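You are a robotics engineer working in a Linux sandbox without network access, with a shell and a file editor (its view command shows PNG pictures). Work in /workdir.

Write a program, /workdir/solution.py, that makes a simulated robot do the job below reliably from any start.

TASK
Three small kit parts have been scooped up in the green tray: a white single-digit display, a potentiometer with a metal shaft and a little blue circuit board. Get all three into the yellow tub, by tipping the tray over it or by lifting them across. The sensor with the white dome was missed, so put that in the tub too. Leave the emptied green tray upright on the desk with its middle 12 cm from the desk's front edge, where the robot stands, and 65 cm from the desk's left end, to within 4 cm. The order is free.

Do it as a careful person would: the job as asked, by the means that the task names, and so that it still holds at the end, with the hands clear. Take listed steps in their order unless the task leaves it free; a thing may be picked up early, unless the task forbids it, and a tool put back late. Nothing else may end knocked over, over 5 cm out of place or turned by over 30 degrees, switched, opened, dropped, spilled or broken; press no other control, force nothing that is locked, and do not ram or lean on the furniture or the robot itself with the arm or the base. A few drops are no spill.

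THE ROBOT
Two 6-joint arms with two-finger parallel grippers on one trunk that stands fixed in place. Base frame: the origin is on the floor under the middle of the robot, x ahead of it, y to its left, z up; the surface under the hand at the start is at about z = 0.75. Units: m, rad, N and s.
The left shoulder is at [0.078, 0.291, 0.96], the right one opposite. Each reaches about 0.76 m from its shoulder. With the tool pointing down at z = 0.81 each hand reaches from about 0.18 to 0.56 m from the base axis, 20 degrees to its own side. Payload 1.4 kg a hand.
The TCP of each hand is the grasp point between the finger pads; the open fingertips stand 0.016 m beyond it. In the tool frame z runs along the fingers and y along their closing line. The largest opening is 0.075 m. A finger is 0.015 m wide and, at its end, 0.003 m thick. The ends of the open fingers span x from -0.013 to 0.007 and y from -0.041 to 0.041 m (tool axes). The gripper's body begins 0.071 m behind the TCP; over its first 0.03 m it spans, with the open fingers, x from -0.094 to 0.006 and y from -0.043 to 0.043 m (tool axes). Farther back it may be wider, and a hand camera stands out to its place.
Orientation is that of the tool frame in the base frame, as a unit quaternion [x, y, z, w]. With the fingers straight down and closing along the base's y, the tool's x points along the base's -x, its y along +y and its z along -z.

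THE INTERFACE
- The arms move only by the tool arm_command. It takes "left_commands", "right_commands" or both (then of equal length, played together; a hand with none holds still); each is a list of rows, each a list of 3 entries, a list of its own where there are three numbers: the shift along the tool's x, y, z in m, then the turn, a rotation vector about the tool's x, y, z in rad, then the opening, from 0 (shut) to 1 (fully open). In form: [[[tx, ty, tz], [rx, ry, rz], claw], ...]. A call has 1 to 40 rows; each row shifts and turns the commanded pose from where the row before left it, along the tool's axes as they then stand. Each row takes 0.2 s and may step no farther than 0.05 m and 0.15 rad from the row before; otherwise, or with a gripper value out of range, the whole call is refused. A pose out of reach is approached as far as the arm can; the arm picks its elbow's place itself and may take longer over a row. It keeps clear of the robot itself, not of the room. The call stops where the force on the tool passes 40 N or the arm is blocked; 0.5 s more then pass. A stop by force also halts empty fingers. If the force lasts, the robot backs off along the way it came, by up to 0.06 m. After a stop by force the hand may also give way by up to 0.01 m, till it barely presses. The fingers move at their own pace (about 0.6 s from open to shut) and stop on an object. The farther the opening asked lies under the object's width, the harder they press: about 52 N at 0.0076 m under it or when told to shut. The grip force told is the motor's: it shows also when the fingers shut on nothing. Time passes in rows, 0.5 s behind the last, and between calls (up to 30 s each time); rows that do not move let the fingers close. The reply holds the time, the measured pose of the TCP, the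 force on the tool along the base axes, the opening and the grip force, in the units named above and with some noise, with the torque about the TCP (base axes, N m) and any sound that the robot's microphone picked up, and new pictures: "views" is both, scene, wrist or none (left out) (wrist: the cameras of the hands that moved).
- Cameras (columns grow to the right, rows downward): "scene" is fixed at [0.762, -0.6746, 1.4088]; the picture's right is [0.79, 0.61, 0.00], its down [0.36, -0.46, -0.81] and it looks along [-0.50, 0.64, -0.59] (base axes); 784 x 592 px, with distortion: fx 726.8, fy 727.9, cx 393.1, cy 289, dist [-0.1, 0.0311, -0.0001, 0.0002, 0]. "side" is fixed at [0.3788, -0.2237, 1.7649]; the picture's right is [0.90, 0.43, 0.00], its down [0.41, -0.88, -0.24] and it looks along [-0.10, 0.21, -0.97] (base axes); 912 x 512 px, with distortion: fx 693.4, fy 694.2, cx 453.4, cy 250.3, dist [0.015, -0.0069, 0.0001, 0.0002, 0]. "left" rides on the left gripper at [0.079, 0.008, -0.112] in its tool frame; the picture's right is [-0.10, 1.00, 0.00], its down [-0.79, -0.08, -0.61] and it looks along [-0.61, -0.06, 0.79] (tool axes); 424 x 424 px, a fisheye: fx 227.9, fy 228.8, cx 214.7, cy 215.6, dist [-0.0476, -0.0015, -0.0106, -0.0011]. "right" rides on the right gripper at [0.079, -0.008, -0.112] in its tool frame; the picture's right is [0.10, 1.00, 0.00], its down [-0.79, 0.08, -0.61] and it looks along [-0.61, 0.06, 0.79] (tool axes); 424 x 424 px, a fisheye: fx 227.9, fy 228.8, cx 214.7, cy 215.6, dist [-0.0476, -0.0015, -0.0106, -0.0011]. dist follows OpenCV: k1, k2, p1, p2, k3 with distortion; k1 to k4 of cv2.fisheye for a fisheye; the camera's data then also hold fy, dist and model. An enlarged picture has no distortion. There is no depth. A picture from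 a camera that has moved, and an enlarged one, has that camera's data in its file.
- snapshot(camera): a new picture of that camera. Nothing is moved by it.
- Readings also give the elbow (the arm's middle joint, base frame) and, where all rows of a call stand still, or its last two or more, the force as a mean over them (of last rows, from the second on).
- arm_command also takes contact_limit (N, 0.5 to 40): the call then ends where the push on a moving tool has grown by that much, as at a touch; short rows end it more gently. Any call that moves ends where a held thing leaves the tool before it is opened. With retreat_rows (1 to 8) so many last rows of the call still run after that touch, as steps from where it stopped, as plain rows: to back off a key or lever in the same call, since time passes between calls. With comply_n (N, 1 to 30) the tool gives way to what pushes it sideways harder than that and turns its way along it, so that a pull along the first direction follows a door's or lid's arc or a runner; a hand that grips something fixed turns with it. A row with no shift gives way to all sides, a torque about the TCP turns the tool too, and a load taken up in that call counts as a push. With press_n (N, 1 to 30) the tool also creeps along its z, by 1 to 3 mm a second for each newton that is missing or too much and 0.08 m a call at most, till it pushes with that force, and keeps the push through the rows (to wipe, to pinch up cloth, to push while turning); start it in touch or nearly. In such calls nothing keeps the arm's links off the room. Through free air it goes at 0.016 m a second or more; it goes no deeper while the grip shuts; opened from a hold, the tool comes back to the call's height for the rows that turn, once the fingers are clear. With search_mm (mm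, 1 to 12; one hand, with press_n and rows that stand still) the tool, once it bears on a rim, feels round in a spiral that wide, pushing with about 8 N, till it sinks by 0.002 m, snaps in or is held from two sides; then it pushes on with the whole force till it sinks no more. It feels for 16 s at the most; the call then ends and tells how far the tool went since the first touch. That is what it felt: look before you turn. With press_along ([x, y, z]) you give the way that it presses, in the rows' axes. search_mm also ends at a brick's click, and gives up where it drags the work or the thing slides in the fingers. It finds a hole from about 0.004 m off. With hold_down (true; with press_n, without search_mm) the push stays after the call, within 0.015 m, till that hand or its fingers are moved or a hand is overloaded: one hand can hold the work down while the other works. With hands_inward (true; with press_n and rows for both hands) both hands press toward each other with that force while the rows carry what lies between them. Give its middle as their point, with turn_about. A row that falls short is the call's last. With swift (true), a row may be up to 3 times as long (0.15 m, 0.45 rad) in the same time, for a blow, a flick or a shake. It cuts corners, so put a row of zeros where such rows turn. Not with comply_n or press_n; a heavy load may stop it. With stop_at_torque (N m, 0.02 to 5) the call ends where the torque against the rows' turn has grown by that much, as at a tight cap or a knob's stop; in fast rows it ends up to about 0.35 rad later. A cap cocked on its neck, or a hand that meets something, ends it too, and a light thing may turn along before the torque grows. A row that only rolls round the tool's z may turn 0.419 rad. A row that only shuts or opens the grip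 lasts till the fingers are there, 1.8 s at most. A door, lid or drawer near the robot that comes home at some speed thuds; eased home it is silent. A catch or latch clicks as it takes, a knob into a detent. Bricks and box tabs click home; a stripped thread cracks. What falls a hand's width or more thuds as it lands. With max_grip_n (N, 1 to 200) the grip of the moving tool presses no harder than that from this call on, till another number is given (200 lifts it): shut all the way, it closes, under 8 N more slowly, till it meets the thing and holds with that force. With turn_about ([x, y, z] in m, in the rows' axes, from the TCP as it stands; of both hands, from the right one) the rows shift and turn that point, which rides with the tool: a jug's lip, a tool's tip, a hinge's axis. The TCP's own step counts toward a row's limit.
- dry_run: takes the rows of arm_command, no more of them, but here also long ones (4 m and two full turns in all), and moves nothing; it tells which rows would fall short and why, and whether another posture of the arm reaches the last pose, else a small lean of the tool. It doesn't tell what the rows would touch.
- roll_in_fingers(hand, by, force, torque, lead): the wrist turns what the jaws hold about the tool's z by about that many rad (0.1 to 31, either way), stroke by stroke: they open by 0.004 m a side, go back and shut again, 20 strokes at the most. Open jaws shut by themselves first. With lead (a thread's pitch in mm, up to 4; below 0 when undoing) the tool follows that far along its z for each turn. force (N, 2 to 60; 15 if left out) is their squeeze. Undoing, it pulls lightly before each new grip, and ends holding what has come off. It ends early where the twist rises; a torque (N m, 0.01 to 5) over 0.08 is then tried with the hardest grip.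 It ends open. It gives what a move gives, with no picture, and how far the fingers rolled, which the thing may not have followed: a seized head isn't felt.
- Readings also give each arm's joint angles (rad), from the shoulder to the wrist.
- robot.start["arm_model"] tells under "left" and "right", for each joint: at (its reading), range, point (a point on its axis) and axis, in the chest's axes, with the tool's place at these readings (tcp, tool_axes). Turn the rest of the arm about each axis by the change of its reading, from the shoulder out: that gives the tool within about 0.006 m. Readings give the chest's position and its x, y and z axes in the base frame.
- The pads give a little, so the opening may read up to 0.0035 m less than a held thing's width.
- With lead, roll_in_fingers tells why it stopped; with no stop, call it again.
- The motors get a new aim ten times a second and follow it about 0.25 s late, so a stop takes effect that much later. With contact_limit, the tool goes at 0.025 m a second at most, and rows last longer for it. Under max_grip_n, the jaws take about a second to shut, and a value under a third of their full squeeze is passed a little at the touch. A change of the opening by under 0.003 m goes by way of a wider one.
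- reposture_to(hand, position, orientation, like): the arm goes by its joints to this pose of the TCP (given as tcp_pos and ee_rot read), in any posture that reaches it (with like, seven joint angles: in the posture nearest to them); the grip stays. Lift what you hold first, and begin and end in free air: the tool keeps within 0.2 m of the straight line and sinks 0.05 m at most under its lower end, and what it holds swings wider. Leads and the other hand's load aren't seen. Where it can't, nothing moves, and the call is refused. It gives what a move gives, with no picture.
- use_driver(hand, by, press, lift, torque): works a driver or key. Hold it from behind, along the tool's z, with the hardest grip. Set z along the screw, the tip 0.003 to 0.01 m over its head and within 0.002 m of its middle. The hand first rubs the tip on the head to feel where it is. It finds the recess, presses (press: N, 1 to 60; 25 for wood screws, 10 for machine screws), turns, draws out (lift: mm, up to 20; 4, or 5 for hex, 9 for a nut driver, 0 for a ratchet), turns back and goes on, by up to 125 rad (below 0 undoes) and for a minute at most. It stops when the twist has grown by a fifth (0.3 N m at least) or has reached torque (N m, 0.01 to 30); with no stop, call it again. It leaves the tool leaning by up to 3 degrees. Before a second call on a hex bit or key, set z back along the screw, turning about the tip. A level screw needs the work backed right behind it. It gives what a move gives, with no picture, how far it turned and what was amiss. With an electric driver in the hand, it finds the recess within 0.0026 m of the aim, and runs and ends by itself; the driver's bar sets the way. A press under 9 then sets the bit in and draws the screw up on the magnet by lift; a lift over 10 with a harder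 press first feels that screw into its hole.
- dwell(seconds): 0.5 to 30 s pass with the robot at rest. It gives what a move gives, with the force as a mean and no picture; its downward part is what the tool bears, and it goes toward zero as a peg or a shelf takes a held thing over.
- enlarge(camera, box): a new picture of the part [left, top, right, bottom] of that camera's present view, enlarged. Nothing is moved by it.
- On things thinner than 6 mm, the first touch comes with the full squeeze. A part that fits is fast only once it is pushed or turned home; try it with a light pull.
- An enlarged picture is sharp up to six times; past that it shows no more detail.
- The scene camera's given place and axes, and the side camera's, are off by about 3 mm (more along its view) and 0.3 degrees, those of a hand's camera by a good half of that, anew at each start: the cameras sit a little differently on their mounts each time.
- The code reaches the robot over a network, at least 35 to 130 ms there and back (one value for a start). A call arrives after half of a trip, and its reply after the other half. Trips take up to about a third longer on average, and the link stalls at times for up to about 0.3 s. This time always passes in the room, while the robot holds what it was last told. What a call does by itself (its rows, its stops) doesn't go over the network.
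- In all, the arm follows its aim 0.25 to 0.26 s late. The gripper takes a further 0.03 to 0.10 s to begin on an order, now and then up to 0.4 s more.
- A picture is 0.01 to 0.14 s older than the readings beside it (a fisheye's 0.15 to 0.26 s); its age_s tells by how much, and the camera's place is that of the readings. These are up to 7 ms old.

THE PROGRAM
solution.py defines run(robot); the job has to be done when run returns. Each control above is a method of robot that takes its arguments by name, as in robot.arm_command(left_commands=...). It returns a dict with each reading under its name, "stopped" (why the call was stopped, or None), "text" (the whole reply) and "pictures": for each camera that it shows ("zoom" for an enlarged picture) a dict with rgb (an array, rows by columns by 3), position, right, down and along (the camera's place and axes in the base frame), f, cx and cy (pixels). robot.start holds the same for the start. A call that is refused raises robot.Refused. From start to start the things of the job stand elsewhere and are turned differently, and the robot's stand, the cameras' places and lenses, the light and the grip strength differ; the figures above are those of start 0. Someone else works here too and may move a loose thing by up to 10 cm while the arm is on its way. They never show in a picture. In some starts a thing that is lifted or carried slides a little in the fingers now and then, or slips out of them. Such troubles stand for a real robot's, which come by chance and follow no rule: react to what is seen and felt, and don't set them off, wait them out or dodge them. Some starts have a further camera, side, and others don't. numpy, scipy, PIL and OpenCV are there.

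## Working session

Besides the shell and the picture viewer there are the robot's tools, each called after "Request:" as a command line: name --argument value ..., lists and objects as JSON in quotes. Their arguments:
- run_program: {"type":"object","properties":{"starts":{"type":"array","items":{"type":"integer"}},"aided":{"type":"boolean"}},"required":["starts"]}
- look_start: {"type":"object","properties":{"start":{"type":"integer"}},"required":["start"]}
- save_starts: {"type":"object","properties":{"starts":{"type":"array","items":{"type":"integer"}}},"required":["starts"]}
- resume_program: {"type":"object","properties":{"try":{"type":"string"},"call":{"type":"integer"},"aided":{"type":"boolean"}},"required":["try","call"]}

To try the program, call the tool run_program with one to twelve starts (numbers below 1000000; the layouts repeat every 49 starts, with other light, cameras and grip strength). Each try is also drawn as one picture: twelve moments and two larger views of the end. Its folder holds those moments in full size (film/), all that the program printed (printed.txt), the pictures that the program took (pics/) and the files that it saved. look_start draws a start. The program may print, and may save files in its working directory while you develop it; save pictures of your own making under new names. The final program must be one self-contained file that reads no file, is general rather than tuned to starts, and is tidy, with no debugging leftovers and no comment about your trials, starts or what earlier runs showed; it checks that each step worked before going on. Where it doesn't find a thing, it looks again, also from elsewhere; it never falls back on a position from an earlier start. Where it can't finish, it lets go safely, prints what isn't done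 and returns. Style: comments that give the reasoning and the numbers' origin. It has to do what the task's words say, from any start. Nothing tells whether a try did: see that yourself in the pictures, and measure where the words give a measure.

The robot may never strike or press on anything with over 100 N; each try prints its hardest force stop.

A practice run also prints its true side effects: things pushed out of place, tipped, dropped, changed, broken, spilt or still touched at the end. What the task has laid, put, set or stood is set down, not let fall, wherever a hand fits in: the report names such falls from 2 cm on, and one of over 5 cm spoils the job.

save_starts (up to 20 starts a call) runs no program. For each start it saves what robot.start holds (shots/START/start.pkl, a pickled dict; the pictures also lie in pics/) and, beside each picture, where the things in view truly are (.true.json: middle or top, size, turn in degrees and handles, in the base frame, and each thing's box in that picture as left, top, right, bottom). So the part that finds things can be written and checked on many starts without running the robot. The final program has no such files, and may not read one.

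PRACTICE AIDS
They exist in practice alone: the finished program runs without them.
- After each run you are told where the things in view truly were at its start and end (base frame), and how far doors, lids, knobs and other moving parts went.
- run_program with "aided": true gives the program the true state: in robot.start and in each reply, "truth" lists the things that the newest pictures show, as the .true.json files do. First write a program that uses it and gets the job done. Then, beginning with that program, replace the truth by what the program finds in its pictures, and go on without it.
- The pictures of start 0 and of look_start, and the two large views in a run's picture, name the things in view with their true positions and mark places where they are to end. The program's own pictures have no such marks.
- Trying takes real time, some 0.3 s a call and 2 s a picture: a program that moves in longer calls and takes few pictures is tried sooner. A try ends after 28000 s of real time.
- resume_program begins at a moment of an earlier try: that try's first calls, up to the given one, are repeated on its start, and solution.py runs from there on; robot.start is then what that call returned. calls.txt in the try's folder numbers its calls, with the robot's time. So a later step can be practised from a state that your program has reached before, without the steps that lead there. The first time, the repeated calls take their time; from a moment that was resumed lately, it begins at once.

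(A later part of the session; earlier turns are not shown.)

View /workdir/runs/065_start5061/film.png

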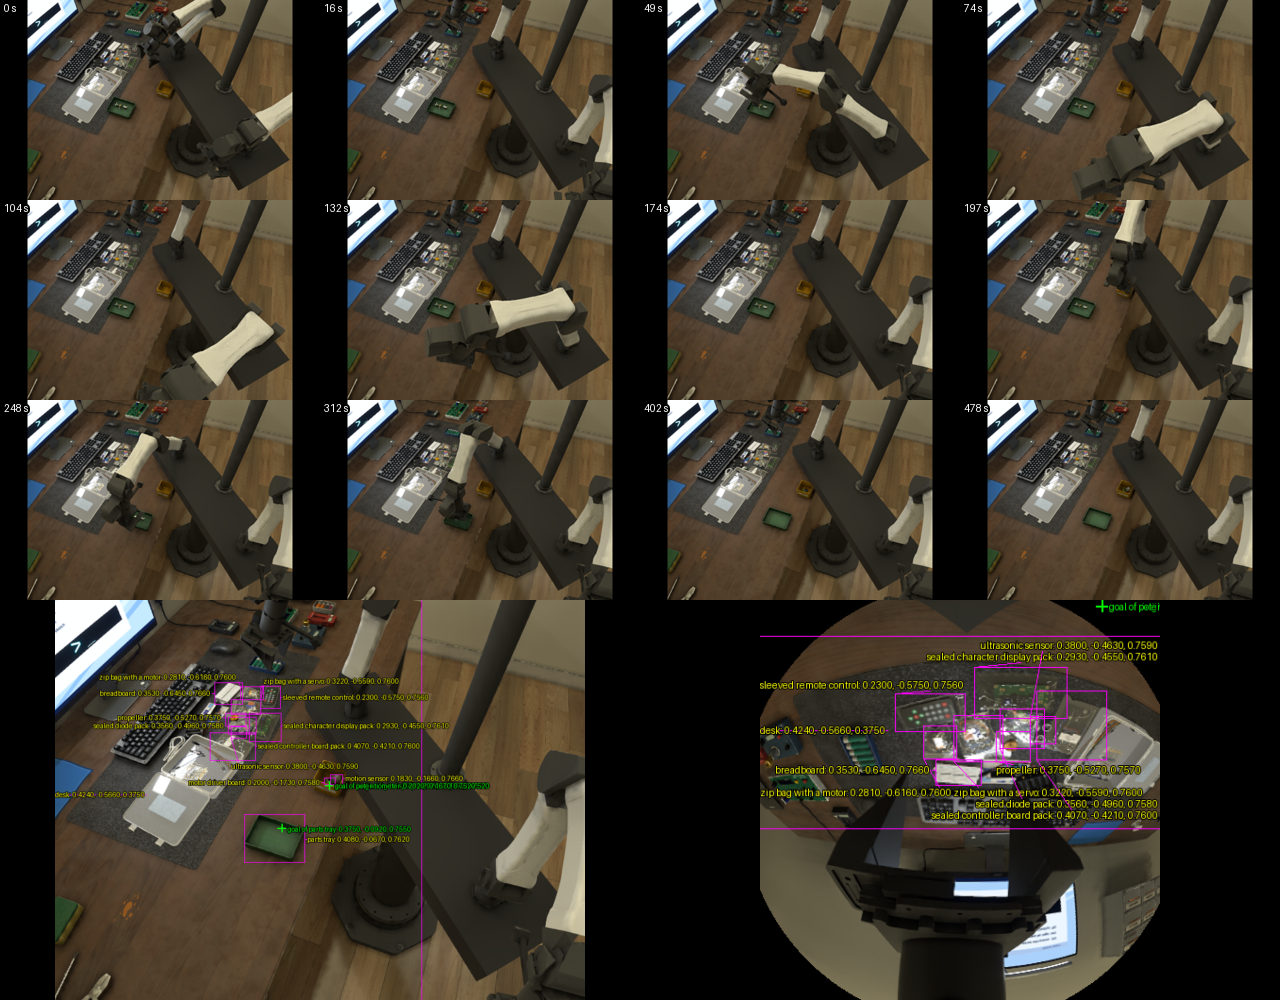

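```bash
cd /workdir; sed -n 975,1110p solution.py; sed -n 1545,1570p solution.py; sed -n 1905,2020p solution.py
```

```text
        if thing is not None:
            free = free | (np.linalg.norm(WORKSPACE.xy - thing.middle[:2], axis=-1) < 0.035)
            # From afar the box is placed only to about 12 mm. It is taken to be that much
            # nearer, but no nearer than the corners of the largest thing, 22 mm from its middle.
            box.level -= min(0.012, WORKSPACE.read(box.level, thing.middle[None])[0] - 0.022)
        return [Heap(WORKSPACE, grow(grow(~self.bare & ~free, -0.009), 0.009), self.PACKS), box]


class Edge(namedtuple('Edge', 'inward point length')):
    """The desk's front edge: the heading that leads from it onto the desk, a point on it,
    and the length (m) over which it showed."""

    def at(self, inward, left):
        return (self.point + np.multiply.outer(inward, heading(self.inward))
                + np.multiply.outer(left, heading(self.inward + np.pi / 2)))


def tints(view, near):
    """How much redder and how much deeper each pixel is than the wood round a place."""
    colours = view.colours
    red, blue = (ndimage.gaussian_filter(image, 1.0) for image in (colours.red, colours.blue))
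    around = Chart(near, 0.15, 0.004).at(DESK)
    around = around[view.sample(np.float32(colours.wood), around) > 0.9]
    if len(around) < 50:
        return np.zeros_like(red), np.zeros_like(red)
    usual = np.median([view.sample(red, around), view.sample(blue, around)], 1)
    tint = unit(usual)
    return blue * tint[0] - red * tint[1], (red - usual[0]) * tint[0] + (blue - usual[1]) * tint[1]


def drop(profile, band):
    """By how much the mean over a band falls at each place along the first axis."""
    return ndimage.correlate1d(profile, np.repeat([1, 0, -1], [band, 1, band]) / band, 0)


def find_front(view, tray):
    """The straight line between tray and robot that best parts the desk from all else."""
    # Right round the tray, the monitor's glare on the wood would make a poor sample of it.
    redder, deeper = tints(view, tray.middle + [0, 0.2, 0])
    # Floor and walls are yellower than the desk by 0.06 to 0.1, and the robot is far paler.
    desk = np.clip((redder + 0.07) / 0.06, 0, 1) * np.clip((deeper + 0.25) / 0.1, 0, 1)
    back, along = np.arange(0.02, 0.6, 0.003)[:, None], np.arange(-0.6, 0.6, 0.012)[:, None]

    def edge(inward):
        feet = np.r_[tray.middle[:2], DESK] - back * heading(inward)
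        points = feet[:, None] + along * heading(inward + np.pi / 2)
        framed, clear = (ndimage.minimum_filter1d(mask, 17, 0, mode='constant') for mask in (
            view.sample(view.hand, points, outside=1.0) < 0.1, past_beam(view.position, points)))
        # An edge under the beam's front is hard to tell from the beam itself, so there it
        # counts about half. The desk cannot reach to within 0.1 m of the robot's column.
        under = robot_distance(points + 0.08 * UP) < 0.02
        weights = framed * np.maximum(clear, 0.55 * under) * (points @ heading(inward) > 0.1)
        lengths = 0.012 * (drop(view.sample(desk, points), 8) * weights).sum(1)
        return Edge(inward, feet[lengths.argmax()], lengths.max())

    rough = max(map(edge, degrees(-72, 72, 4)), key=lambda one: one.length)
    return max(map(edge, rough.inward + degrees(-3, 3, 0.5)), key=lambda one: one.length)


def find_end(view, front, first, last, band):
    """How far left of the front edge's point the desk ends, or None. The wood's colour drifts
    with the light, so the end is the first change within `band` along the bare front strip."""
    left = np.arange(first, last, 0.003)
    points = front.at(np.arange(0.02, 0.19, 0.005), left[:, None])
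    redder, deeper = tints(view, front.at(0.15, first - 0.1))
    # Beyond the end all is yellower, paler and lighter; together that makes 4 or more.
    wooden = view.sample(redder / 0.02 + deeper / 0.05 - view.colours.shade / 0.08, points)
    hiding = ndimage.binary_dilation(view.colours.green | view.colours.yellow | (view.hand > 0), iterations=4)
    seen = view.shows(points) & (view.sample(np.float32(hiding), points) < 0.5)
    seen &= seen.sum(1, keepdims=True) >= 10
    steps = round(band / 0.003)
    falls = np.nan_to_num(drop(np.ma.median(np.ma.array(wooden, mask=~seen), 1).filled(np.nan), steps))
    ends = left[(falls > 3) & (falls == ndimage.maximum_filter1d(falls, 2 * steps - 1))]
    return ends[0] if len(ends) else None


# ---------------------------------------------------------------- the sensor

def rectangle(half_x, half_y, z, step=0.003):
    """Points round a level rectangle, and their outward normals."""
    points, normals = [], []
    for sign in (1, -1):
        for x in np.arange(step / 2, half_x, step):
            points += [(x, sign * half_y, z), (-x, sign * half_y, z)]
            normals += [(0, sign, 0)] * 2
        for y in np.arange(step / 2, half_y, step):
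            points += [(sign * half_x, y, z), (sign * half_x, -y, z)]
            normals += [(sign, 0, 0)] * 2
    return np.array(points), np.array(normals, float)


def past(eye, points, half, z):
    """Whether the lines of sight to points pass outside a level rectangle at height z."""
    rays = points - eye
    return (abs(points + rays * (z - points[..., 2:]) / rays[..., 2:])[..., :2] > half).any(-1)


class Sensor:
    """The sensor on its feet: a green board that carries a white plinth and the dome. Its
    pose is the middle of the board's top, then its yaw. Two orange trimmers stand out from
    under the board's side at -x. Sizes are from pictures."""

    BOARD, BORDER = (0.012, 0.016), 0.0004
    PLINTH, PLINTH_TOP = 0.0114, 0.0034
    DOME, DOME_MIDDLE = 0.0112, 0.0027
    FEET, FOOT, STANCE = 0.0101, 0.002, (0.009, 0.0125)
    STANDING = DESK + 0.002 + FEET
    TURNS = degrees(0, 165, 15)
    TRIMMERS = np.stack(grid([-0.0135], np.linspace(-0.006, 0.006, 5), [-0.003, -0.005, -0.007]), -1)
    # It lies among other things, so the open fingers get only the room that their aim needs.
    # A finger that came down beyond a lead beside it would pinch that too.
    PLAY = 0.004, 0.004

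    def __init__(self, pose, likeness):
        self.middle, self.yaw, self.likeness = pose[:3], pose[3], likeness

    @property
    def axes(self):
        return rot(self.yaw * UP)

    @property
    def core(self):
        return self.middle + self.DOME_MIDDLE * UP

    @property
    def floor(self):
        return self.middle[2] - self.FEET

    @staticmethod
    def whiteness(view):
        return view.colours.grey * np.clip((view.colours.light - 40) / 30, 0, 1)

    @classmethod
    def score_turns(cls, view, places, reach, yaws):
        """For each place the best score, and the yaw that gives it."""
        scores = np.array([np.concatenate([
    return NO_PLAN if best is None else Plan(cost, places[best], axes[best], arm.FULL_OPENING)


def plan_lookout(arm, front, points, facing):
    """A high pose over the desk's front edge from which the camera sees all the points. It
    looks across the edge, or about `facing` (rad) to the left of that."""
    bearing, span, height, turn, tilt = grid(degrees(-30, 80, 10), np.linspace(0.2, 0.55, 8),
                                             np.linspace(1.05, 1.2, 4), degrees(-45, 45, 15),
                                             degrees(-20, 20, 10))
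    axes = tool_axes(front.inward + facing + turn, tilt)
    places = arm.chain.base * [1, 1, 0] + span[:, None] * heading(bearing) + height[:, None] * UP
    sights = (points - places[:, None]) @ axes - arm.eye.position
    ahead, aside, down = np.moveaxis(sights * [-1, 1, 1], -1, 0)
    behind_fingers = (ahead > 0.45 * down) & (abs(aside) < 0.4 * down)
    near_border = np.maximum(np.arccos(unit(sights) @ arm.eye.axes[2]) - 0.8, 0)
    # High up and as far from the first point as from the second, a wrong place matters least.
    costs = (10 * abs(np.diff(np.log(dot(sights, sights)))[:, 0]) - 10 * height + abs(tilt) + abs(turn)
             + 10 * abs((places - front.point) @ heading(front.inward) - 0.15)
             + (5 * behind_fingers + 30 * near_border).sum(1))
    best = np.where(arm.spare(places, axes) > 0.2, costs, np.inf).argmin()
    # Shut, the fingers hide the least.
    return Plan(costs[best], places[best], axes[best], 0.004)


def best_plan(arm, obstacles, propose, axes, steps, load=None):
    """The cheapest plan that `propose` makes of a row of numbers. Each third of the grid
            return plan if hidden else None
        self.bins[kind] = found
        twist = wrap(found.yaw - known.yaw, kind.period)
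        if np.linalg.norm(found.middle - known.middle) + kind.length / 2 * abs(twist) > 0.012:
            return None
        turn = rot(twist * UP)
        return plan._replace(place=found.middle + turn @ (plan.place - known.middle), axes=turn @ plan.axes)

    def lookout(self, arm, front, points, facing=0.0):
        """Go where both the tray and these points show. Gives the means to take pictures
        there, or None. Their camera is turned until the tray shows in its known place, so
        the hand's own tilt drops out."""
        tray = self.bins[TRAY]
        plan = plan_lookout(arm, front, np.vstack([tray.middle, points]), facing)
        arm.opening = plan.opening
        travel(arm, self.obstacles(), plan.place, plan.axes)
        eye = arm.look()
        seen = find_bin(eye, TRAY)
        if not seen:
            return None
        turn = np.cross(*unit(np.array([seen.middle, tray.middle]) - eye.position))

        def look(*around):
            view = arm.look(*around)
            view.move(rot(turn), np.zeros(3), view.position)
            return view

        return look if np.linalg.norm(turn) < np.radians(3) else None


# ---------------------------------------------------------------- the job

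FROM_FRONT, FROM_LEFT, PARTS = 0.12, 0.65, 3
# Seen at a slant from the hand, the desk's end shows about this much nearer than it is.
HIDDEN_END = 0.010
# Shut jaws that read less than this hold none of the small things.
EMPTY = 0.003
# What a hand has taken, 'part' or 'sensor', its points in tool axes and the grasp that took it.
Load = namedtuple('Load', 'arm points grasp what')


def apart(places, others):
    return [place for place in places if all(np.linalg.norm(place - other) > 0.02 for other in others)]


class Job(Bench):
    def __init__(self, robot):
        super().__init__(robot)
        self.goal = self.sensor = self.parts = self.carrier = None
        self.load = self.let_go = None
        # By 'part' and 'sensor': how many are in the tub, and where one may have gone astray.
        self.done, self.lost_at = Counter(), {}
        self.filled, self.spots, self.shun = 0.0, [], []
        self.not_sensor, self.not_stray = [], []
        self.before = {}
        self.shaken, self.checked, self.tries = False, False, Counter()

    def begin(self):
        self.survey()
        for view in self.fixed.values():
            self.ground.add(view)
            self.ground.add_box(view)
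        self.before = {name: Ground.lay_out(view, self.bins.values()) for name, view in self.fixed.items()}

    # The tray

    def front_views(self, arm):
        """Sets of pictures that may show the desk's front edge: the fixed cameras', then the
        hand's, looking along and across a guess at it."""
        yield self.fixed.values()
        guess = Edge(0.0, np.r_[self.bins[TRAY].middle[:2] - [0.2, 0], DESK], 0.0)
        for facing, inward, left in ((-np.pi / 2, -0.05, [0.5, 0.25, 0.0]), (0.0, 0.08, 0.7),
                                     (-np.pi / 2, 0.0, [0.0, -0.25]), (0.0, 0.08, 0.4)):
            if look := self.lookout(arm, guess, guess.at(inward, left), facing):
                yield [look()]
            else:
                self.inspect(arm, TRAY)

    def measure_front(self, arm):
        """Chance lines, such as the side of a thing on the desk, are under 0.3 m long. If no
        picture shows more, the longest line has to show in two of them."""
        edges = []
        for views in self.front_views(arm):
            edges += [find_front(view, self.bins[TRAY]) for view in views]
            front, *others = sorted(edges, key=lambda edge: -edge.length)
            if front.length > 0.33:
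                return front
        if not any(abs((other.at(0, [-0.15, 0.15]) - front.point) @ heading(front.inward)).max() < 0.03
                   for other in others):
            raise Trouble("the desk's front edge was not seen")
        return front

    def find_goal(self):
        """Measure the tray's goal from the desk's edges; two pictures must agree on the end."""
        arm = self.use(self.arms[0])
        front, goals = self.measure_front(arm), []
        for expected in FROM_LEFT + np.array([0.05, -0.1, 0.2, -0.25, 0.0]):
            look = self.lookout(arm, front, front.at(0.08, expected))
            end = look and find_end(look(), front, 0.15, 1.2, 0.018)
            if not end:
                self.inspect(arm, TRAY)
                continue
            # Only an enlarged picture tells the end from the skirting, 2 cm beyond it in the view.
            end = find_end(look(front.at(0.1, end), 0.13), front, end - 0.06, end + 0.06, 0.009) or end
            goal = front.at(FROM_FRONT, end + HIDDEN_END - FROM_LEFT)
            for other in goals:
                if np.linalg.norm(goal - other) < 0.025:
                    if not self.survey():
                        raise Trouble('a bin was moved while the desk was measured from it')
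                    self.goal = (goal + other) / 2
                    return
            goals.append(goal)
        raise Trouble("the desk's left end was not seen")

    def tray_off(self):
        return np.linalg.norm((self.bins[TRAY].middle - self.goal)[:2])
```

```bash
cd /workdir; ls runs/065_start5061/pics | grep png | tr '\n' ' '; head -80 runs/065_start5061/calls.txt | cut -c1-150
```

```text
000_left.png 000_right.png 000_scene.png 000_side.png 007_side.png 008_scene.png 009_zoom.png 010_zoom.png 011_side.png 012_scene.png 013_zoom.png 014_zoom.png 017_zoom.png 022_zoom.png 024_left.png 028_zoom.png 030_left.png 034_zoom.png 036_left.png 040_zoom.png 042_left.png 046_zoom.png 048_left.png 051_side.png 052_scene.png 053_zoom.png 054_zoom.png 058_left.png 062_zoom.png 066_left.png 070_zoom.png 074_left.png 078_zoom.png 082_left.png 086_zoom.png 090_left.png 093_zoom.png 096_side.png 097_scene.png 098_zoom.png 099_zoom.png 103_left.png 105_left.png 107_zoom.png 111_left.png 113_left.png 115_zoom.png 118_side.png 119_scene.png 120_zoom.png 121_zoom.png 122_side.png 123_scene.png 124_zoom.png 125_zoom.png 128_zoom.png 132_zoom.png 134_right.png 137_zoom.png 140_right.png 142_side.png 143_scene.png 144_zoom.png 145_zoom.png 148_zoom.png 152_zoom.png 166_zoom.png 170_zoom.png 173_zoom.png 184_zoom.png 191_zoom.png 195_zoom.png 198_zoom.png 210_zoom.png 218_zoom.png 222_zoom.png 225_zoom.png 238_zoom.png 247_zoom.png 250_zoom.png 252_side.png 253_scene.png 254_zoom.png 255_zoom.png 256_zoom.png 259_zoom.png 263_zoom.png 270_zoom.png 278_zoom.png 285_zoom.png 287_side.png 288_scene.png 289_zoom.png 290_zoom.png 1 2.3 s arm_command
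2 6.0 s arm_command
3 8.2 s arm_command
4 11.9 s arm_command
5 12.0 s snapshot
6 12.2 s snapshot
7 13.8 s enlarge
8 14.4 s enlarge
9 15.4 s snapshot
10 15.8 s snapshot
11 17.2 s enlarge
12 17.9 s enlarge
13 19.6 s arm_command
14 20.7 s dwell
15 20.9 s enlarge
16 27.8 s arm_command
17 28.9 s dwell
18 29.1 s enlarge
19 32.1 s dwell
20 32.3 s snapshot
21 34.6 s arm_command
22 35.8 s dwell
23 35.9 s enlarge
24 38.7 s dwell
25 38.9 s snapshot
26 41.7 s arm_command
27 42.8 s dwell
28 43.0 s enlarge
29 45.9 s dwell
30 46.0 s snapshot
31 48.7 s arm_command
32 49.8 s dwell
33 49.9 s enlarge
34 53.0 s dwell
35 53.1 s snapshot
36 56.4 s arm_command
37 57.5 s dwell
38 57.7 s enlarge
39 59.6 s dwell
40 59.7 s snapshot
41 66.5 s arm_command
42 66.6 s snapshot
43 66.8 s snapshot
44 68.1 s enlarge
45 68.6 s enlarge
46 74.4 s arm_command
47 75.6 s dwell
48 75.7 s snapshot
49 82.0 s arm_command
50 83.2 s dwell
51 83.3 s enlarge
52 88.9 s arm_command
53 90.0 s dwell
54 90.2 s snapshot
55 95.3 s arm_command
56 96.4 s dwell
57 96.5 s enlarge
58 103.7 s arm_command
59 104.8 s dwell
60 104.9 s snapshot
61 111.5 s arm_command
62 112.6 s dwell
63 112.8 s enlarge
64 117.7 s arm_command
65 118.8 s dwell
66 118.9 s snapshot
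67 123.3 s arm_command
68 124.5 s dwell
69 124.6 s enlarge
70 130.7 s arm_command
71 131.8 s dwell
72 131.9 s snapshot
73 137.2 s arm_command
74 138.3 s dwell
75 138.5 s enlarge
76 146.7 s arm_command
77 146.8 s snapshot
78 147.0 s snapshot
79 148.7 s enlarge
80 149.3 s enlarge
```

```bash
cd /workdir; cat dev/t122.py | head -60; echo ------; cat dev/data.py; echo -----; cat dev/watch.py; echo ----; cat runs/065_start5061/pics/058_left.json; echo; cat runs/065_start5061/pics/062_zoom.json; grep -n "class View" -A95 solution.py | head -150
```

```text
from t115 import *
from d_plan import *
class R: pass
for s in(0,13,6,16,12):
    r=R(); r.start=start(s); arm=Arm(r,'left'); T=truth(s); tray=np.r_[T['parts tray']['c'][:2],.775]
    g=Edge(0.0,np.r_[tray[:2]-[.2,0],DESK],0); out=[]
    for facing, inward, left in ((-np.pi / 2, -0.05, [0.5, 0.25, 0.0]), (0.0, 0.08, 0.7),(-np.pi / 2, 0.0, [0.0, -0.25]), (0.0, 0.08, 0.4)):
        p=plan_lookout(arm,g,np.vstack([tray,g.at(inward,left)]),facing); c=arm.camera(p.place,p.axes); out+=[c.position[:2].round(2),int(np.degrees(np.arctan2(*c.axes[2,1::-1])))]
    print(s,*out)
for e in logs('063_start*','front'):
    v=e['v']; T=e['T']; D=deskf(T); a=np.radians(T['desk']['yaw']+90); f=find_front(v,Bin(TRAY,np.r_[T['parts tray']['c'][:2],.775],0))
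    print(e['run'][9:],v.position[:2].round(2),'len %.2f ang %.1f off %d'%(f.length,np.degrees(f.inward-a),1000*((D(.16,.1)-f.point)@heading(f.inward))),end=' | ')
------
import sys,json,pickle,glob; sys.path.insert(0,'/workdir/src'); sys.path.insert(0,'/workdir/dev')
import numpy as np,cv2
from mont import mont
np.set_printoptions(suppress=True,linewidth=200,precision=4)
def start(s): return pickle.load(open(f'/workdir/shots/{s}/start.pkl','rb'))
def truth(s):
    T={}
    for f in glob.glob(f'/workdir/shots/{s}/pics/*.true.json'):
        d=json.load(open(f))
        for t in (d if isinstance(d,list) else d.get('things',d.get('truth'))): T.setdefault(t['name'],dict(t,c=np.array(t.get('centre',t.get('top')))))
    return T
def deskf(T):
    d=T['desk']; a=np.radians(d['yaw']+90); R=np.array([[np.cos(a),-np.sin(a),0],[np.sin(a),np.cos(a),0],[0,0,1]])
    return lambda x,y,z=.75: np.stack(np.broadcast_arrays(np.asarray(x)-.65,np.asarray(y)+.2,z),-1)@R.T+[d['c'][0],d['c'][1],0]
def logs(pattern,tag=''):
    from a_geom import View
    for f in sorted(glob.glob(f'/workdir/runs/{pattern}/log.pkl')):
        for e in pickle.load(open(f,'rb')):
            if e['tag'].startswith(tag):
                v=View.__new__(View); v.__dict__.update(e['view']); v.rgb=cv2.imdecode(e['png'],1); v.hand=cv2.imdecode(e['hand'],0).astype(np.float32) if 'hand' in e else np.zeros(v.rgb.shape[:2],np.float32); e['v']=v; e['run']=f.split('/')[-2]; yield e
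-----
from spy import *
import f_job,d_plan,functools
from f_job import *
from t13 import eul
from data import deskf
mm=lambda x:(np.asarray(x)*1000).round(1)
def trace(spy,obj,name,before=None,after=None):
    f=getattr(obj,name)
    @functools.wraps(f)
    def g(*a,**k):
        if before: before(*a,**k)
        try: r=f(*a,**k)
        except Trouble as e:
            if not hasattr(e,'seen'): e.seen=1; spy.note('TROUBLE',name,e)
            raise
        if after: after(r,*a,**k)
        return r
    setattr(obj,name,g)
def instrument(S,J):
    T=S.T
    def err(k):
        t=T.get(KEY[0] if k is TRAY else KEY[1]); b=J.bins.get(k)
        if not b: return ['none']
        if not t: return [b.middle[:2].round(3),np.degrees(b.yaw).round(1)]
        return mm((b.middle-t['c'])[:2]),np.degrees(wrap(b.yaw-np.radians(t['yaw']),k.period)).round(1)
    def insp(r,arm,k,*a): S.note('inspect',arm.side,k.name,*err(k),np.degrees(arm.error[:6]).round(1),mm(arm.error[6:]).round()); keep(S,'inspect '+k.name,r,bin=(J.bins[k].middle,J.bins[k].yaw))
    trace(S,J,'inspect',after=insp)
    trace(S,J,'glance',after=lambda r,arm,k:S.note('glance',k.name,r and (mm((r.middle-J.bins[k].middle)[:2]),np.degrees(wrap(r.yaw-J.bins[k].yaw,k.period)).round(1)),*err(k)))
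    def surv(r):
        S.note('survey',*err(TRAY),*err(TUB))
        for c,v in J.fixed.items(): keep(S,'parked '+c,v)
    trace(S,J,'survey',after=surv)
    trace(S,J,'search',before=lambda arm,k:S.note('SEARCH',k.name))
    trace(S,J,'approach',after=lambda r,arm,p,*a:S.note('approach',arm.side,mm(r),eul(p,arm),'o',mm(p.opening),'err',mm(arm.pose[0]-p.place),'bend %.2f'%(arm.joints[2]-.24)))
    trace(S,J,'sight_sensor',after=lambda r,arm:S.note('sight',round(r.likeness,2),r.middle,np.degrees(r.yaw).round()))
    trace(S,J,'sight_stray',after=lambda r,arm,p:S.note('stray',p,r.middle,int(r.area*1e6)))
    trace(S,J,'count',after=lambda r:S.note('count',dict(J.done),int(J.filled*1e6)))
    def goal(r):
        S.note('goal',J.goal)
        if 'desk' in T: S.note('goal err',mm((J.goal-deskf(T)(.28,.1))@rot(UP*np.radians(T['desk']['yaw']+90))))
    trace(S,J,'find_goal',after=goal)
    for n in('shift_tray','take_from_tray','take_sensor','find_goal','recover','fetch_part','fetch_sensor','deliver','put_back'):
        trace(S,J,n,before=lambda *a,n=n:S.note('==',n))
    for a in J.arms:
        trace(S,a,'fingers',after=lambda r,o,**k:S.note('  fingers',round(o,4),r))
        trace(S,a,'check_eye',after=lambda r,a=a:S.note('  eye',a.side,r,mm(a.eye_error)))
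        trace(S,a,'look',after=lambda r,*p,a=a:keep(S,('zoom ' if p else 'wide ')+a.side,r,pose=a.pose,at=p))
    def fs(r,v,near,rad,yaw=None): S.note('  fit_sensor',near,round(r.likeness,2)); keep(S,'sensor',v,near=near,r=rad)
    trace(S,f_job,'fit_sensor',after=fs)
    trace(S,Sensor,'sharpened',after=lambda r,s,v:S.note('  sharp',r and ('%.2f'%r.likeness,mm(r.middle-s.middle),np.degrees(r.yaw-s.yaw).round(1))))
    trace(S,Sensor,'tracked',after=lambda r,s,v:(S.note('  tracked',r and ('%.2f'%r.likeness,mm(r.middle-s.middle),np.degrees(r.yaw-s.yaw).round(1))),setattr(S,'seen',r)))
    trace(S,f_job,'parts_in_tray',after=lambda r,*a:S.note('  parts',[int(p.area*1e6) for p in r]))
    trace(S,f_job,'find_front',after=lambda r,*a:S.note('  front',round(np.degrees(r.inward),1),r.point,round(r.length,2)))
    trace(S,f_job,'find_end',after=lambda r,v,f,a,b,band:(S.note('  end',r),keep(S,'lookout' if b==1.2 else 'endzoom',v)))
    import c_bins
    trace(S,c_bins,'fit_rim',after=lambda r,*a,**k:r[2]<.7 and S.note('  level share',round(r[2],2)))
    trace(S,f_job,'fit_rim',after=lambda r,*a,**k:r[2]<.7 and S.note('  rim share',round(r[2],2)))
    def tum(r,s,clues,reach):
        t=T['motion sensor']; c=r.middle+r.axes[:,2]*.0019
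        S.note('  tumbled',len(clues),int(s.likeness),'>',int(r.likeness),'err',mm(c-t['c']),'tilt',int(np.degrees(np.arccos(r.axes[2,2]))),t.get('tilt'),'low',mm(r.cloud[:,2].min()-DESK),'slant',[int(np.degrees(np.arccos(-k.axes[2,2]))) for k in clues])
    trace(S,Tumbled,'fitted',after=lambda r,s,c,reach:len(c)==1 and tum(r,s,c,reach)); trace(S,f_job,'find_tumbled',after=lambda r,c,*a:tum(r,r,c,0))
    trace(S,J,'find_stray',after=lambda r,w:S.note('  stray at',r))
    trace(S,J,'stand_nearer',before=lambda p:S.note('NEARER',round(p.cost,1),p.place,eul(p,J.load.arm)),after=lambda r,p:S.note('  stood',J.sensor.middle,np.degrees(J.sensor.yaw).round()))
    trace(S,J.ground,'newcomers',after=lambda r,*a:S.note('  newcomers',[p[:2].round(3) for p in r]))
class Enough(Exception): pass
def run(robot,side=True,troubles=5):
    S=Spy(robot,side); J=Job(S); instrument(S,J)
    def stop():
        if J.tries[J.recover]>troubles or S.t>800: raise Enough
    trace(S,J,'next_step',before=stop)
    try: J.work(); print(J.undone() or 'Done')
    except Enough: print('ENOUGH')
    except Exception: S.note(traceback.format_exc()); print('CRASH',traceback.format_exc()[-200:])
    S.note('END',*[(k[:6],(S.T[k]['c']).round(3)) for k in KEY if k in S.T]); dump()
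def sensor_only(robot,side=False,troubles=2):
    S=Spy(robot,side); J=Job(S); instrument(S,J)
    try:
        J.begin()
        for k in range(troubles+1):
            try: J.take_sensor(); break
            except Trouble as t: print('Trouble',t); J.recover()
        if J.load: S.dwell(seconds=1.0); print('held',J.load.arm.width)
    except Exception: S.note(traceback.format_exc()); print('CRASH',traceback.format_exc()[-200:])
    S.note('END',*[(k[:6],(S.T[k]['c']).round(3)) for k in KEY if k in S.T]); dump()

def sensor_many(robot,side=False,times=3):
    S=Spy(robot,side); J=Job(S); instrument(S,J); T=S.T
    def pos(): t=T['motion sensor']; return '%s y%s t%s'%(mm(t['c']-c0).round(),t['yaw'],t.get('tilt',0))
    def app(r,arm,p,*a): print(eul(p,arm),'core',mm((J.sensor.core-p.place)@p.axes),'got',mm((J.sensor.core-arm.pose[0])@arm.pose[1]),'h%.1f'%((arm.pose[0][2]-tips_below(arm.pose[1],p.opening)-J.sensor.floor)*1000),end=' ')
    trace(S,J,'approach',after=app)
    trace(S,J,'centre_on_sensor',after=lambda r,arm,p:print('seen',S.seen and mm((S.seen.middle-J.sensor.middle)@p.axes),'now',S.seen and mm((S.seen.core-arm.pose[0])@arm.pose[1]),end=' '))
    try:
        J.begin(); arm=J.arms[1]; J.park(J.arms[0]); arm.fingers(.075); arm.check_eye(); J.inspect(arm,TUB); J.ground.add(arm.look())
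        J.sensor=J.locate_sensor(); c0=T['motion sensor']['c']
        for k in range(times):
            try:
                J.look_from_above(arm,J.sensor.middle); J.take_in_sight(arm,partial(J.sight_sensor,arm),'sensor')
                g=J.load.grasp; w=arm.width; arm.look(); print('w%.1f'%(w*1000),pos(),end=' ')
                J.look_from_above(arm,J.bins[TUB].middle); arm.look(); print('carried w%.1f'%(arm.width*1000),end=' '); J.hold_on()
                travel(arm,J.obstacles(),g.place+CARRY*UP,g.axes,speed=.12); away=g.place+.01*(UP-g.axes[:,2]); arm.glide(np.r_[away[:2],g.place[2]+CARRY],g.axes); arm.glide(away,g.axes); arm.glide(g.place+.001*UP,g.axes,speed=.03)
                arm.fingers(g.opening+.002); J.load=None; arm.glide(away,g.axes); arm.glide(g.place+.04*UP,g.axes); arm.look(); print('back',pos())
            except Trouble as t: print('Trouble',t); J.recover(); J.let_go=None; J.shun.clear()
            if not J.sensor: break
    except Exception: S.note(traceback.format_exc()); print('CRASH',traceback.format_exc()[-200:])
    dump()

def settle_test(robot):
    import b_arm
    S=Spy(robot,False); J=Job(S); J.park(J.arms[0]); arm=J.arms[1]; rng=np.random.default_rng(1); D=np.radians
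    def pose(bend):
        if bend is None: return np.array([.36,-.1,.87])+rng.normal(0,.02,3)*[1,1,.2],tool_axes(D(30+rng.normal(0,20)),D(15))
        ax=tool_axes(D(39),D(57),D(-25)); p=np.array([.66,-.035,.83])+rng.normal(0,.003,3); u=heading(arm.bearing(p))
        while arm.chain.bend(arm.solve(p,ax))>bend: p=p+.0002*u
        return p,ax
    for bend in(.23,.30,.40):
      for b_arm.LEVER in(.08,.2):
        R=[]
        for k in range(6):
            p,ax=pose(bend); row=[]
            try:
                arm.glide(p+[-.06,-.02,.1],ax,.18); arm.anchor(); arm.glide(p+HOVER*UP,ax,.18); arm.anchor()
                arm.glide(p+.018*UP,ax); row+=[arm.pose[0]-p-.018*UP]
                arm.anchor(); arm.settle(p+.018*UP,ax,tries=2); arm.anchor(); row+=[arm.pose[0]-p-.018*UP]
                arm.glide(p,ax,.03); row+=[arm.pose[0]-p]
                for i in range(3): arm.settle(p,ax,tries=1); row+=[arm.pose[0]-p]
                R.append(row); S.note(bend,b_arm.LEVER,mm(row).ravel(),arm.chain.bend(arm.joints).round(2),np.degrees(rotvec(arm.pose[1]@ax.T)).round(1))
            except Trouble as t: print(t)
        R=np.array(R); print(bend,b_arm.LEVER,'rms',mm(np.sqrt((R**2).sum(2).mean(0))),'max',mm(np.linalg.norm(R,axis=2).max(0)),'z',mm(R[:,:,2].mean(0)))
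    dump()

def pinch_map(robot,trials,site=(.33,-.72)):
    """Carries the sensor to free wood and tries sloped pinches on it: (tilt, roll, core x, core z, askew) each."""
    S=Spy(robot,False); J=Job(S); T=S.T; D=np.radians; site=np.r_[site,.7603]
    def true(): t=T['motion sensor']; return t['c'].copy(),t['yaw'],t.get('tilt',0)
    try:
        J.begin(); arm=J.use(J.arms[1]); J.take_sensor(); g=J.load.grasp; s=J.sensor; print(eul(g,arm),mm((s.core-g.place)@g.axes)); Sensor.STANDING=.7603
        want=arm.bearing(site)+D(15)-np.pi/2
        def put(place,axes,s,opening,high):
            sw=arm.bearing(site)-arm.bearing(s.middle); turn=rot(UP*(sw+wrap(want-s.yaw-sw,np.pi))); p=site+turn@(place-s.middle); ax=turn@axes
            if high:
                if not arm.reaches(p,ax): print('unreachable put'); turn=rot(UP*sw); p=site+turn@(place-s.middle); ax=turn@axes
                travel(arm,J.obstacles(),p+CARRY*UP,ax,speed=.12)
            with suppress(Trouble): arm.glide(p+.008*UP,ax); arm.anchor(); arm.glide(p+.001*UP,ax,.03)
            arm.fingers(opening+.006); arm.glide(p+.003*UP-.02*ax[:,2],ax); arm.glide(p+.03*UP-.02*ax[:,2],ax)
            J.sensor=Sensor(np.r_[site,want],1)
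        put(g.place,g.axes,s,g.opening,True); J.load=None
        for tilt,roll,cx,cz,askew in trials:
            arm.opening=.05; p=J.sensor.middle; ax=tool_axes(arm.bearing(p)+D(5),D(35)); travel(arm,[],p-ax@[.04,0,.09],ax)
            s=J.sight_sensor(arm); c0,y0,t0=true()
            if t0: print('tilted'); break
            def plan(s):
                ax=tool_axes(0,D(tilt),D(roll)); a=s.yaw+D(askew)-np.arctan2(ax[1,1],ax[0,1]); b=arm.bearing(s.middle); ax=rot(UP*(b+wrap(a-b,np.pi)))@ax
                e=(s.cloud-s.core)@ax[:,1]; return Plan(0,s.core+ax[:,1]*(e.min()+e.max())/2-ax@[cx/1000,0,cz/1000],ax,np.ptp(e)+.010)
            J.hover(arm,plan(s),[]); s=J.sight_sensor(arm); pl=plan(s); h=pl.place[2]-tips_below(pl.axes,pl.opening)-.75
            e=J.approach(arm,pl); rel=(s.core-arm.pose[0])@arm.pose[1]*1000
            v=arm.look(s.middle,.04); keep(S,'final',v,trial=(tilt,roll,cx,cz),pose=arm.pose,sensor=(s.middle,s.yaw))
            f=s.tracked(v) or s; seen=' seen(%.2f) %s'%(f.likeness,mm((f.core-arm.pose[0])@arm.pose[1]))
            w=arm.fingers(0.,max_grip_n=20); row='t%d r%d a%d core %d,%d got %.1f,%.1f h%.1f w%.1f'%(tilt,roll,askew,cx,cz,rel[0],rel[2],h*1000,w*1000)+seen
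            try:
                if w>.01:
                    up=pl.place+.012*UP; arm.glide(up,pl.axes); arm.glide(up-.03*heading(arm.bearing(up)),pl.axes,.12); arm.glide(up,pl.axes,.12)
            except Trouble as t: row+=' LEFT'
            arm.look(s.middle,.04); c,y,t=true(); held=arm.width>.01
            u=heading(s.yaw+np.pi/2); u=u*np.sign(u@heading(arm.bearing(c))); d=(c-c0-(arm.pose[0]-pl.place)*held)
            row+=' %s w%.1f fwd %.0f up %.0f turn %.0f tilt %s'%('HELD' if held else 'lost',arm.width*1000,d@u*1000,d[2]*1000,np.degrees(wrap(D(y-y0))),t); S.note(row); print(row)
            if held: put(pl.place,pl.axes,s,pl.opening,False)
            else:
                arm.fingers(pl.opening); arm.glide(pl.place+.03*UP-.02*pl.axes[:,2],pl.axes); J.sensor=Sensor(np.r_[c[:2],.7603,s.yaw],1)
                if np.linalg.norm(c[:2]-site[:2])>.03 or abs(wrap(s.yaw+D(y-y0)-want,np.pi))>.6:
                    J.ground.bare[:]|=np.linalg.norm(WORKSPACE.xy-site[:2],axis=-1)<.2; J.shun.clear(); J.take_sensor(); g=J.load.grasp; put(g.place,g.axes,J.sensor,g.opening,True); J.load=None
    except Exception: S.note(traceback.format_exc()); print('CRASH',traceback.format_exc()[-300:])
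    dump()


def faulty(robot,plans,side=False,limit=1100,skip=False):
    """plans: list of fault lists, chosen by the start's own noise. Faults: ('drop',what,nth,phase,share), ('belief',kind,step,nth,dx,dy,dyaw)."""
    S=Spy(robot,side); J=Job(S); instrument(S,J)
    import os,re
    faults=plans if not isinstance(plans,dict) else plans[min(plans,key=lambda k:np.linalg.norm(np.array(STARTS[k])-robot.start['left_tcp_pos']))]
    print(faults); picks=Counter(); state=dict(phase=None); fired=set()
    trace(S,J,'pick',before=lambda arm,p,pts,what,*a:(picks.update([what]),state.update(phase='lift')))
    trace(S,J,'deliver',before=lambda:state.update(phase='carry'))
    trace(S,J,'confirm',after=lambda r,arm,k,p:k is TUB and state.update(phase='lower'))
    for arm in J.arms:
        def wrap_follow(arm=arm,orig=arm.follow):
            def follow(path,speed=.18):
                for f in faults:
                    if f[0]=='drop' and f not in fired and J.load and J.load.arm is arm and J.load.what==f[1] and picks[f[1]]==f[2] and state['phase']==f[3]:
                        if f[3]=='lift' and np.ptp(arm.poses(path)[0][:,2])<.03: continue
                        fired.add(f); orig(path[:max(2,int(len(path)*f[4]))],speed); S.note('INJECT',f,arm.pose[0])
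                        if len(f)>5: p,ax=arm.pose; arm.glide(p,rot(np.radians(f[5])*heading(arm.bearing(p)+np.pi/2))@ax,.12)
                        arm.fingers(arm.width+.015); arm.fingers(0.); arm.look(); raise Trouble('injected drop')
                return orig(path,speed)
            arm.follow=follow
        wrap_follow()
    seen=Counter()
    def belief(name):
        def before(*a):
            seen[name]+=1
            for f in faults:
                if f[0]=='belief' and f[2]==name and f[3]==seen[name]:
                    d=np.array([f[4],f[5],0]); S.note('INJECT',f)
                    if f[1]=='sensor': J.sensor=J.sensor or J.locate_sensor(); J.sensor.middle=J.sensor.middle+d; J.sensor.yaw+=f[6]
                    else: k=dict(tray=TRAY,tub=TUB)[f[1]]; b=J.bins[k]; J.bins[k]=Bin(k,b.middle+d,b.yaw+f[6])
        trace(S,J,name,before=before)
    for n in('shift_tray','take_from_tray','take_sensor','deliver','count','find_goal'): belief(n)
    if skip: J.begin(); J.goal=J.bins[TRAY].middle; J.parts=[]; J.done['part']=3; J.take_from_tray=lambda *a:None
    def stop():
        if S.t>limit: raise Enough
    trace(S,J,'next_step',before=stop)
    try: J.work(); print(J.undone() or 'Done',round(S.t))
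    except Enough: print('ENOUGH')
    except Exception: S.note(traceback.format_exc()); print('CRASH',traceback.format_exc()[-200:])
    S.note('END',*[(k[:6],(S.T[k]['c']).round(3)) for k in KEY if k in S.T]); dump()
import glob as _g
STARTS={int(p.split('/')[-2]):None for p in _g.glob('/workdir/shots/*/start.pkl')}
class _Starts(dict):
    def __getitem__(s,k): return pickle.load(open('/workdir/shots/%d/start.pkl'%k,'rb'))['left_tcp_pos']
STARTS=_Starts()

def play_test(robot):
    S=Spy(robot,False); J=Job(S); J.begin(); arm=J.use(J.arms[1]); J.sensor=J.locate_sensor(); J.look_from_above(arm,J.sensor.middle)
    s=J.sight_sensor(arm); plan=plan_grasp(arm,J.obstacles(s),s); J.hover(arm,plan._replace(place=plan.place+.012*UP),J.obstacles(s)); print('sense',arm.sense); s=J.sight_sensor(arm)
    q0=arm.joints; b=arm.bearing(s.middle); F=np.array([heading(b),heading(b+np.pi/2),UP])
    def meas():
        v=arm.look(s.middle,.04); f=fit_sensor(v,s.middle,.01,s.yaw); f=f.sharpened(v) or f
        sight=unit(s.middle-v.position); lv=unit(np.cross(UP,sight)); d=f.middle-s.middle
        return 'left/up/far %s'%mm([d@lv,d@np.cross(sight,lv),d@sight])
    def go(j,a): q=q0.copy(); q[j]+=a; arm.follow(np.linspace(arm.joints,q,6),.06); arm.anchor()
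    try:
        for a in(-.03,-.02,-.017,-.014,-.011,-.008,-.004,0,.01,.007,.004,.001,-.002,-.006,-.01): go(0,a); print('sw',mm((arm.joints-q0)[0]),meas())
        go(0,0)
        for j in range(1,6):
            for a in(-.04,.04): go(j,a); go(j,0); print(j,a,mm(arm.joints-q0)[j],meas())
    except Exception: print(traceback.format_exc()[-300:])

def aim_test(robot,times=3):
    """Goes in round the sensor several times without shutting; tells how far it is then seen from where it was expected."""
    S=Spy(robot,False); J=Job(S); instrument(S,J); T=S.T
    def pos(): return ' '.join('%s%s'%(k[:3],mm(T[k]['c']-c0[k])[:2].round()) for k in c0 if np.linalg.norm(T[k]['c']-c0[k])>.0011)
    def pick(arm,plan,*a):
        arm.opening=plan.opening; raw.clear(); e=J.approach(arm,plan); off=(arm.pose[0]-plan.place); s=J.sensor; seen=s.tracked(arm.look(s.middle,.04))
        F=rot(UP*(np.arctan2(plan.axes[1,1],plan.axes[0,1])-np.pi/2))
        print(eul(plan,arm),'o%.0f'%mm(plan.opening),'fwd/left/up: read',mm(off@F),'unread',seen and mm((s.middle-seen.middle)@F),'glides',[mm(((p-plan.place)@F)[1]).item() for p in raw],'yaw',round(np.degrees(wrap(s.yaw))-T['motion sensor']['yaw']),pos())
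        arm.glide(plan.place+.01*(UP-plan.axes[:,2]),plan.axes); arm.rise(plan.place[2]+CARRY)
    try:
        J.begin(); J.pick=pick; c0={}; raw=[]
        for a in J.arms: trace(S,a,'_send',after=lambda r,*x,a=a,**k:raw.append(a.pose[0]))
        for k in range(times):
            J.sensor=J.sensor or J.locate_sensor(); arm=J.use(J.best_arm(J.sensor)); J.look_from_above(arm,J.sensor.middle); arm.look()
            c0=c0 or {k:T[k]['c'] for k in('motion sensor','battery holder','black battery lead','sealed controller board pack') if k in T}
            try: J.take_in_sight(arm,partial(J.sight_sensor,arm),'sensor')
            except Trouble as t: print('Trouble',t); J.recover()
    except Exception: S.note(traceback.format_exc()); print('CRASH',traceback.format_exc()[-200:])
    dump()

def nod_test(robot,variants,side=True):
    S=Spy(robot,side); J=Job(S); instrument(S,J); T=S.T; st={}
    def true(): t=T['motion sensor']; return t['c'].copy(),t['yaw'],t.get('tilt',0)
    centre=J.centre_on_sensor
    def centre2(arm,plan):
        centre(arm,plan); p,ax=arm.pose; h=p[2]-tips_below(ax,.025)-J.sensor.floor; extra=st['v']; z0=p[2]
        if extra is not None:
            step=np.eye(6)[3]*1e-3; rate=(arm.poses(arm.joints+step)[0][2]-arm.poses(arm.joints)[0][2])
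            arm.follow(np.array([arm.joints,arm.joints-step*(h+extra)/rate]),.03)
        print('v',extra,eul(plan,arm),'h%.1f'%mm(h),'sunk%.1f'%mm(z0-arm.pose[0][2]),'F',arm.reading[arm.side+'_contact_force'][2],end=' '); st['z']=arm.pose[0][2]
    J.centre_on_sensor=centre2
    trace(S,J.arms[1],'fingers',after=lambda r,o,**k:k and (st.update(shut=J.arms[1].pose),print('rose%.1f'%mm(J.arms[1].pose[0][2]-st['z']),end=' ')))
    def stress(plan=None):
        arm,_,g,_=J.load; w=arm.width
        def rel(): arm.look(arm.pose[0],.04); c,y,t=true(); p,ax=arm.pose; return '%s t%d w%.1f'%(mm((c-p)@ax)[[0,2]],t,arm.width*1000)
        arm.rise(g.place[2]+.02); print(rel(),end=' > '); p,ax=arm.pose
        for k in range(3): arm.glide(p-.05*heading(arm.bearing(p))+.006*UP,g.axes,.12); arm.glide(p,g.axes,.12)
        print(rel(),end=' '); J.hold_on()
        arm.glide(g.place+.01*(UP-g.axes[:,2]),g.axes); arm.glide(*st['shut'],speed=.03); arm.fingers(g.opening); J.load=None
        arm.glide(g.place+.01*(UP-g.axes[:,2]),g.axes); arm.glide(g.place+.04*UP,g.axes)
    J.stand_nearer=stress
    try:
        J.begin(); arm=J.arms[1]; J.park(J.arms[0]); arm.fingers(.075); arm.check_eye(); J.inspect(arm,TUB); J.ground.add(arm.look())
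        J.sensor=J.locate_sensor(); c0=T['motion sensor']['c']
        for st['v'] in variants:
            J.look_from_above(arm,J.sensor.middle); J.shun.clear(); J.take_in_sight(arm,partial(J.sight_sensor,arm),'sensor')
            if J.load: print('level'); break
            arm.look(J.sensor.middle,.04); c,y,t=true(); print('back',mm(c-c0)[:2],y,t)
    except Trouble as t: print('Trouble',str(t)[:70])
    except Exception: S.note(traceback.format_exc()); print('CRASH',traceback.format_exc()[-200:])
    dump()

def front_test(robot):
    S=Spy(robot,False); J=Job(S); instrument(S,J); T=S.T
    try:
        J.begin(); arm=J.use(J.arms[0]); D=deskf(T); a=np.radians(T['desk']['yaw']+90); fronts=[]
        for views in J.front_views(arm):
            v=list(views)[0]; keep(S,'front',v,tray=(J.bins[TRAY].middle,J.bins[TRAY].yaw)); f=find_front(v,J.bins[TRAY]); fronts.append(f)
            print('cam',v.position.round(2),'len %.2f ang %.1f off %d'%(f.length,np.degrees(f.inward-a),1000*((D(.16,.1)-f.point)@heading(f.inward))))
        J.measure_front=lambda arm:next(f for f in fronts[1:] if f.length>.33)
        J.find_goal(); print('goal err',mm((J.goal-D(.28,.1))@rot(UP*a))[:2])
    except Exception: S.note(traceback.format_exc()); print('CRASH',traceback.format_exc()[-200:])
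    dump()

def front_hand(robot):
    S=Spy(robot,False); J=Job(S); instrument(S,J); T=S.T
    try:
        J.begin(); fv=J.front_views; J.front_views=lambda arm:islice(fv(arm),1,None)
        trace(S,f_job,'find_front',after=lambda f,*a:print('len %.2f'%f.length,end=' '))
        J.find_goal(); D=deskf(T); a=np.radians(T['desk']['yaw']+90); print('goal err',mm((J.goal-D(.28,.1))@rot(UP*a))[:2])
    except Exception: S.note(traceback.format_exc()); print('CRASH',traceback.format_exc()[-200:])
    dump()
----
{"position": [0.3795, 0.3653, 1.1118], "right": [0.5867, 0.8063, 0.0749], "down": [0.3698, -0.3491, 0.861], "along": [0.7204, -0.4775, -0.503], "f": 227.9, "cx": 214.7, "cy": 215.6, "fy": 228.8, "dist": [-0.0476, -0.0015, -0.0106, -0.0011], "model": "fisheye", "age_s": 0.165}
{"position": [0.3825, -0.0585, 0.9047], "right": [0.8064, 0.5866, 0.0755], "down": [0.1005, -0.2617, 0.9599], "along": [0.5829, -0.7665, -0.2699], "f": 242.2, "cx": 224.3, "cy": 398.4, "age_s": 0.18}114:class View:
115-    """A picture together with the model of the camera that took it."""
116-
117-    def __init__(self, picture):
118-        self.rgb = picture['rgb']
119-        self.position = np.array(picture['position'], float)
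120-        u, _, vt = np.linalg.svd([picture['right'], picture['down'], picture['along']])
121-        self.axes = u @ vt
122-        self.focal = np.array([picture['f'], picture.get('fy', picture['f'])])
123-        self.centre = np.array([picture['cx'], picture['cy']])
124-        self.fisheye = picture.get('model') == 'fisheye'
125-        k = list(picture.get('dist', np.zeros(5)))
126-        # The tangential terms (0.0002 at most) move no pixel by more than 0.2.
127-        radial = k[:4] if self.fisheye else [k[0], k[1], k[4]]
128-        self.lens = np.poly1d(radial[::-1] + [1.0])
129-        self.size = np.array(self.rgb.shape[1::-1])
130-        self.hand = np.zeros(self.rgb.shape[:2], np.float32)
131-
132-    def project(self, points):
133-        """Pixels of base-frame points; far outside the picture for unseen ones."""
134-        local = (np.asarray(points) - self.position) @ self.axes.T
135-        sideways = np.hypot(local[..., 0], local[..., 1]) + 1e-12
136-        angle = np.arctan2(sideways, local[..., 2])
137-        radius = angle if self.fisheye else np.tan(np.minimum(angle, 1.4))
138-        scale = radius * self.lens(radius ** 2) / sideways
139-        pixels = self.centre + self.focal * local[..., :2] * scale[..., None]
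140-        # The fisheye's image circle ends near 1.03 rad from its axis.
141-        return np.where((angle < (1.03 if self.fisheye else 1.4))[..., None], pixels, -1e4)
142-
143-    def rays(self, pixels):
144-        flat = (np.asarray(pixels, float) - self.centre) / self.focal
145-        bent = np.linalg.norm(flat, axis=-1, keepdims=True) + 1e-12
146-        radius = bent
147-        for _ in range(8):
148-            radius = bent / self.lens(radius ** 2)
149-        angle = radius if self.fisheye else np.arctan(radius)
150-        return np.concatenate([flat / bent * np.sin(angle), np.cos(angle)], -1) @ self.axes
151-
152-    def on_plane(self, pixels, z):
153-        """Where the pixels' rays meet the level plane at height z."""
154-        rays = self.rays(pixels)
155-        return self.position + rays * (z - self.position[2]) / np.minimum(rays[..., 2:], -0.02)
156-
157-    def shows(self, points):
158-        """Whether points are in the picture, behind neither the hand nor the beam."""
159-        return (self.sample(self.hand, points, outside=1.0) < 0.1) & past_beam(self.position, points)
160-
161-    def sample(self, image, points, outside=0.0):
162-        """Values of an image of this view's size where the points appear in it."""
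163-        pixels = self.project(points)
164-        return ndimage.map_coordinates(image, [pixels[..., 1], pixels[..., 0]], np.float32,
165-                                       order=1, cval=outside)
166-
167-    def box_around(self, point, radius):
168-        """The part of the picture that holds a ball of this radius."""
169-        ball = point + radius * np.vstack([self.axes, -self.axes])
170-        pixels = self.project(ball[self.project(ball)[:, 0] > -1e3])
171-        if len(pixels) < 3:
172-            return None
173-        low = np.clip(pixels.min(0), 0, self.size).astype(int)
174-        high = np.clip(pixels.max(0), 0, self.size).astype(int)
175-        return [*low.tolist(), *high.tolist()] if min(high - low) >= 12 else None
176-
177-    def move(self, turn, shift, pivot):
178-        """Turn the camera about a pivot and shift it, to correct its given place."""
179-        self.position = pivot + turn @ (self.position - pivot) + shift
180-        self.axes = self.axes @ turn.T
181-
182-    @cached_property
183-    def colours(self):
184-        return Colours(self.rgb)
185-
186-
187-def take_picture(robot, camera, box=None):
188-    if box:
189-        return View(robot.enlarge(camera=camera, box=box)['pictures']['zoom'])
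190-    return View(robot.snapshot(camera=camera)['pictures'][camera])
191-
192-
193-class Colours:
194-    """A picture's colours as logarithmic ratios, which shade leaves almost alone."""
195-
196-    def __init__(self, rgb):
197-        # The small offset keeps the grain of black pixels from counting as colour.
198-        self.rgb = cv2.GaussianBlur(rgb, (0, 0), 0.8).astype(np.float32) + 2
199-        red, green, blue = np.moveaxis(self.rgb, -1, 0)
200-        self.light = self.rgb.max(-1)
201-        self.shade = np.log(self.rgb.mean(-1) + 6)
202-        self.red, self.blue = np.log(red / green), np.log(blue / green)
203-        # (red, blue) is near (-0.3, -0.4) on the tray, (0.4, -1 or less) on the tub,
204-        # (0.3, -0.4) on wood and (0, -0.1) on white things, each give or take 0.13.
205-        # The limits lie between these.
206-        lit = self.light > 14
207-        self.green = lit & (self.red < -0.12) & (self.blue < -0.18)
208-        self.yellow = lit & (self.red > 0.15) & (self.blue < -0.72)
209-        self.wood = lit & (self.red > 0.17) & (self.blue < -0.2) & ~self.yellow
```

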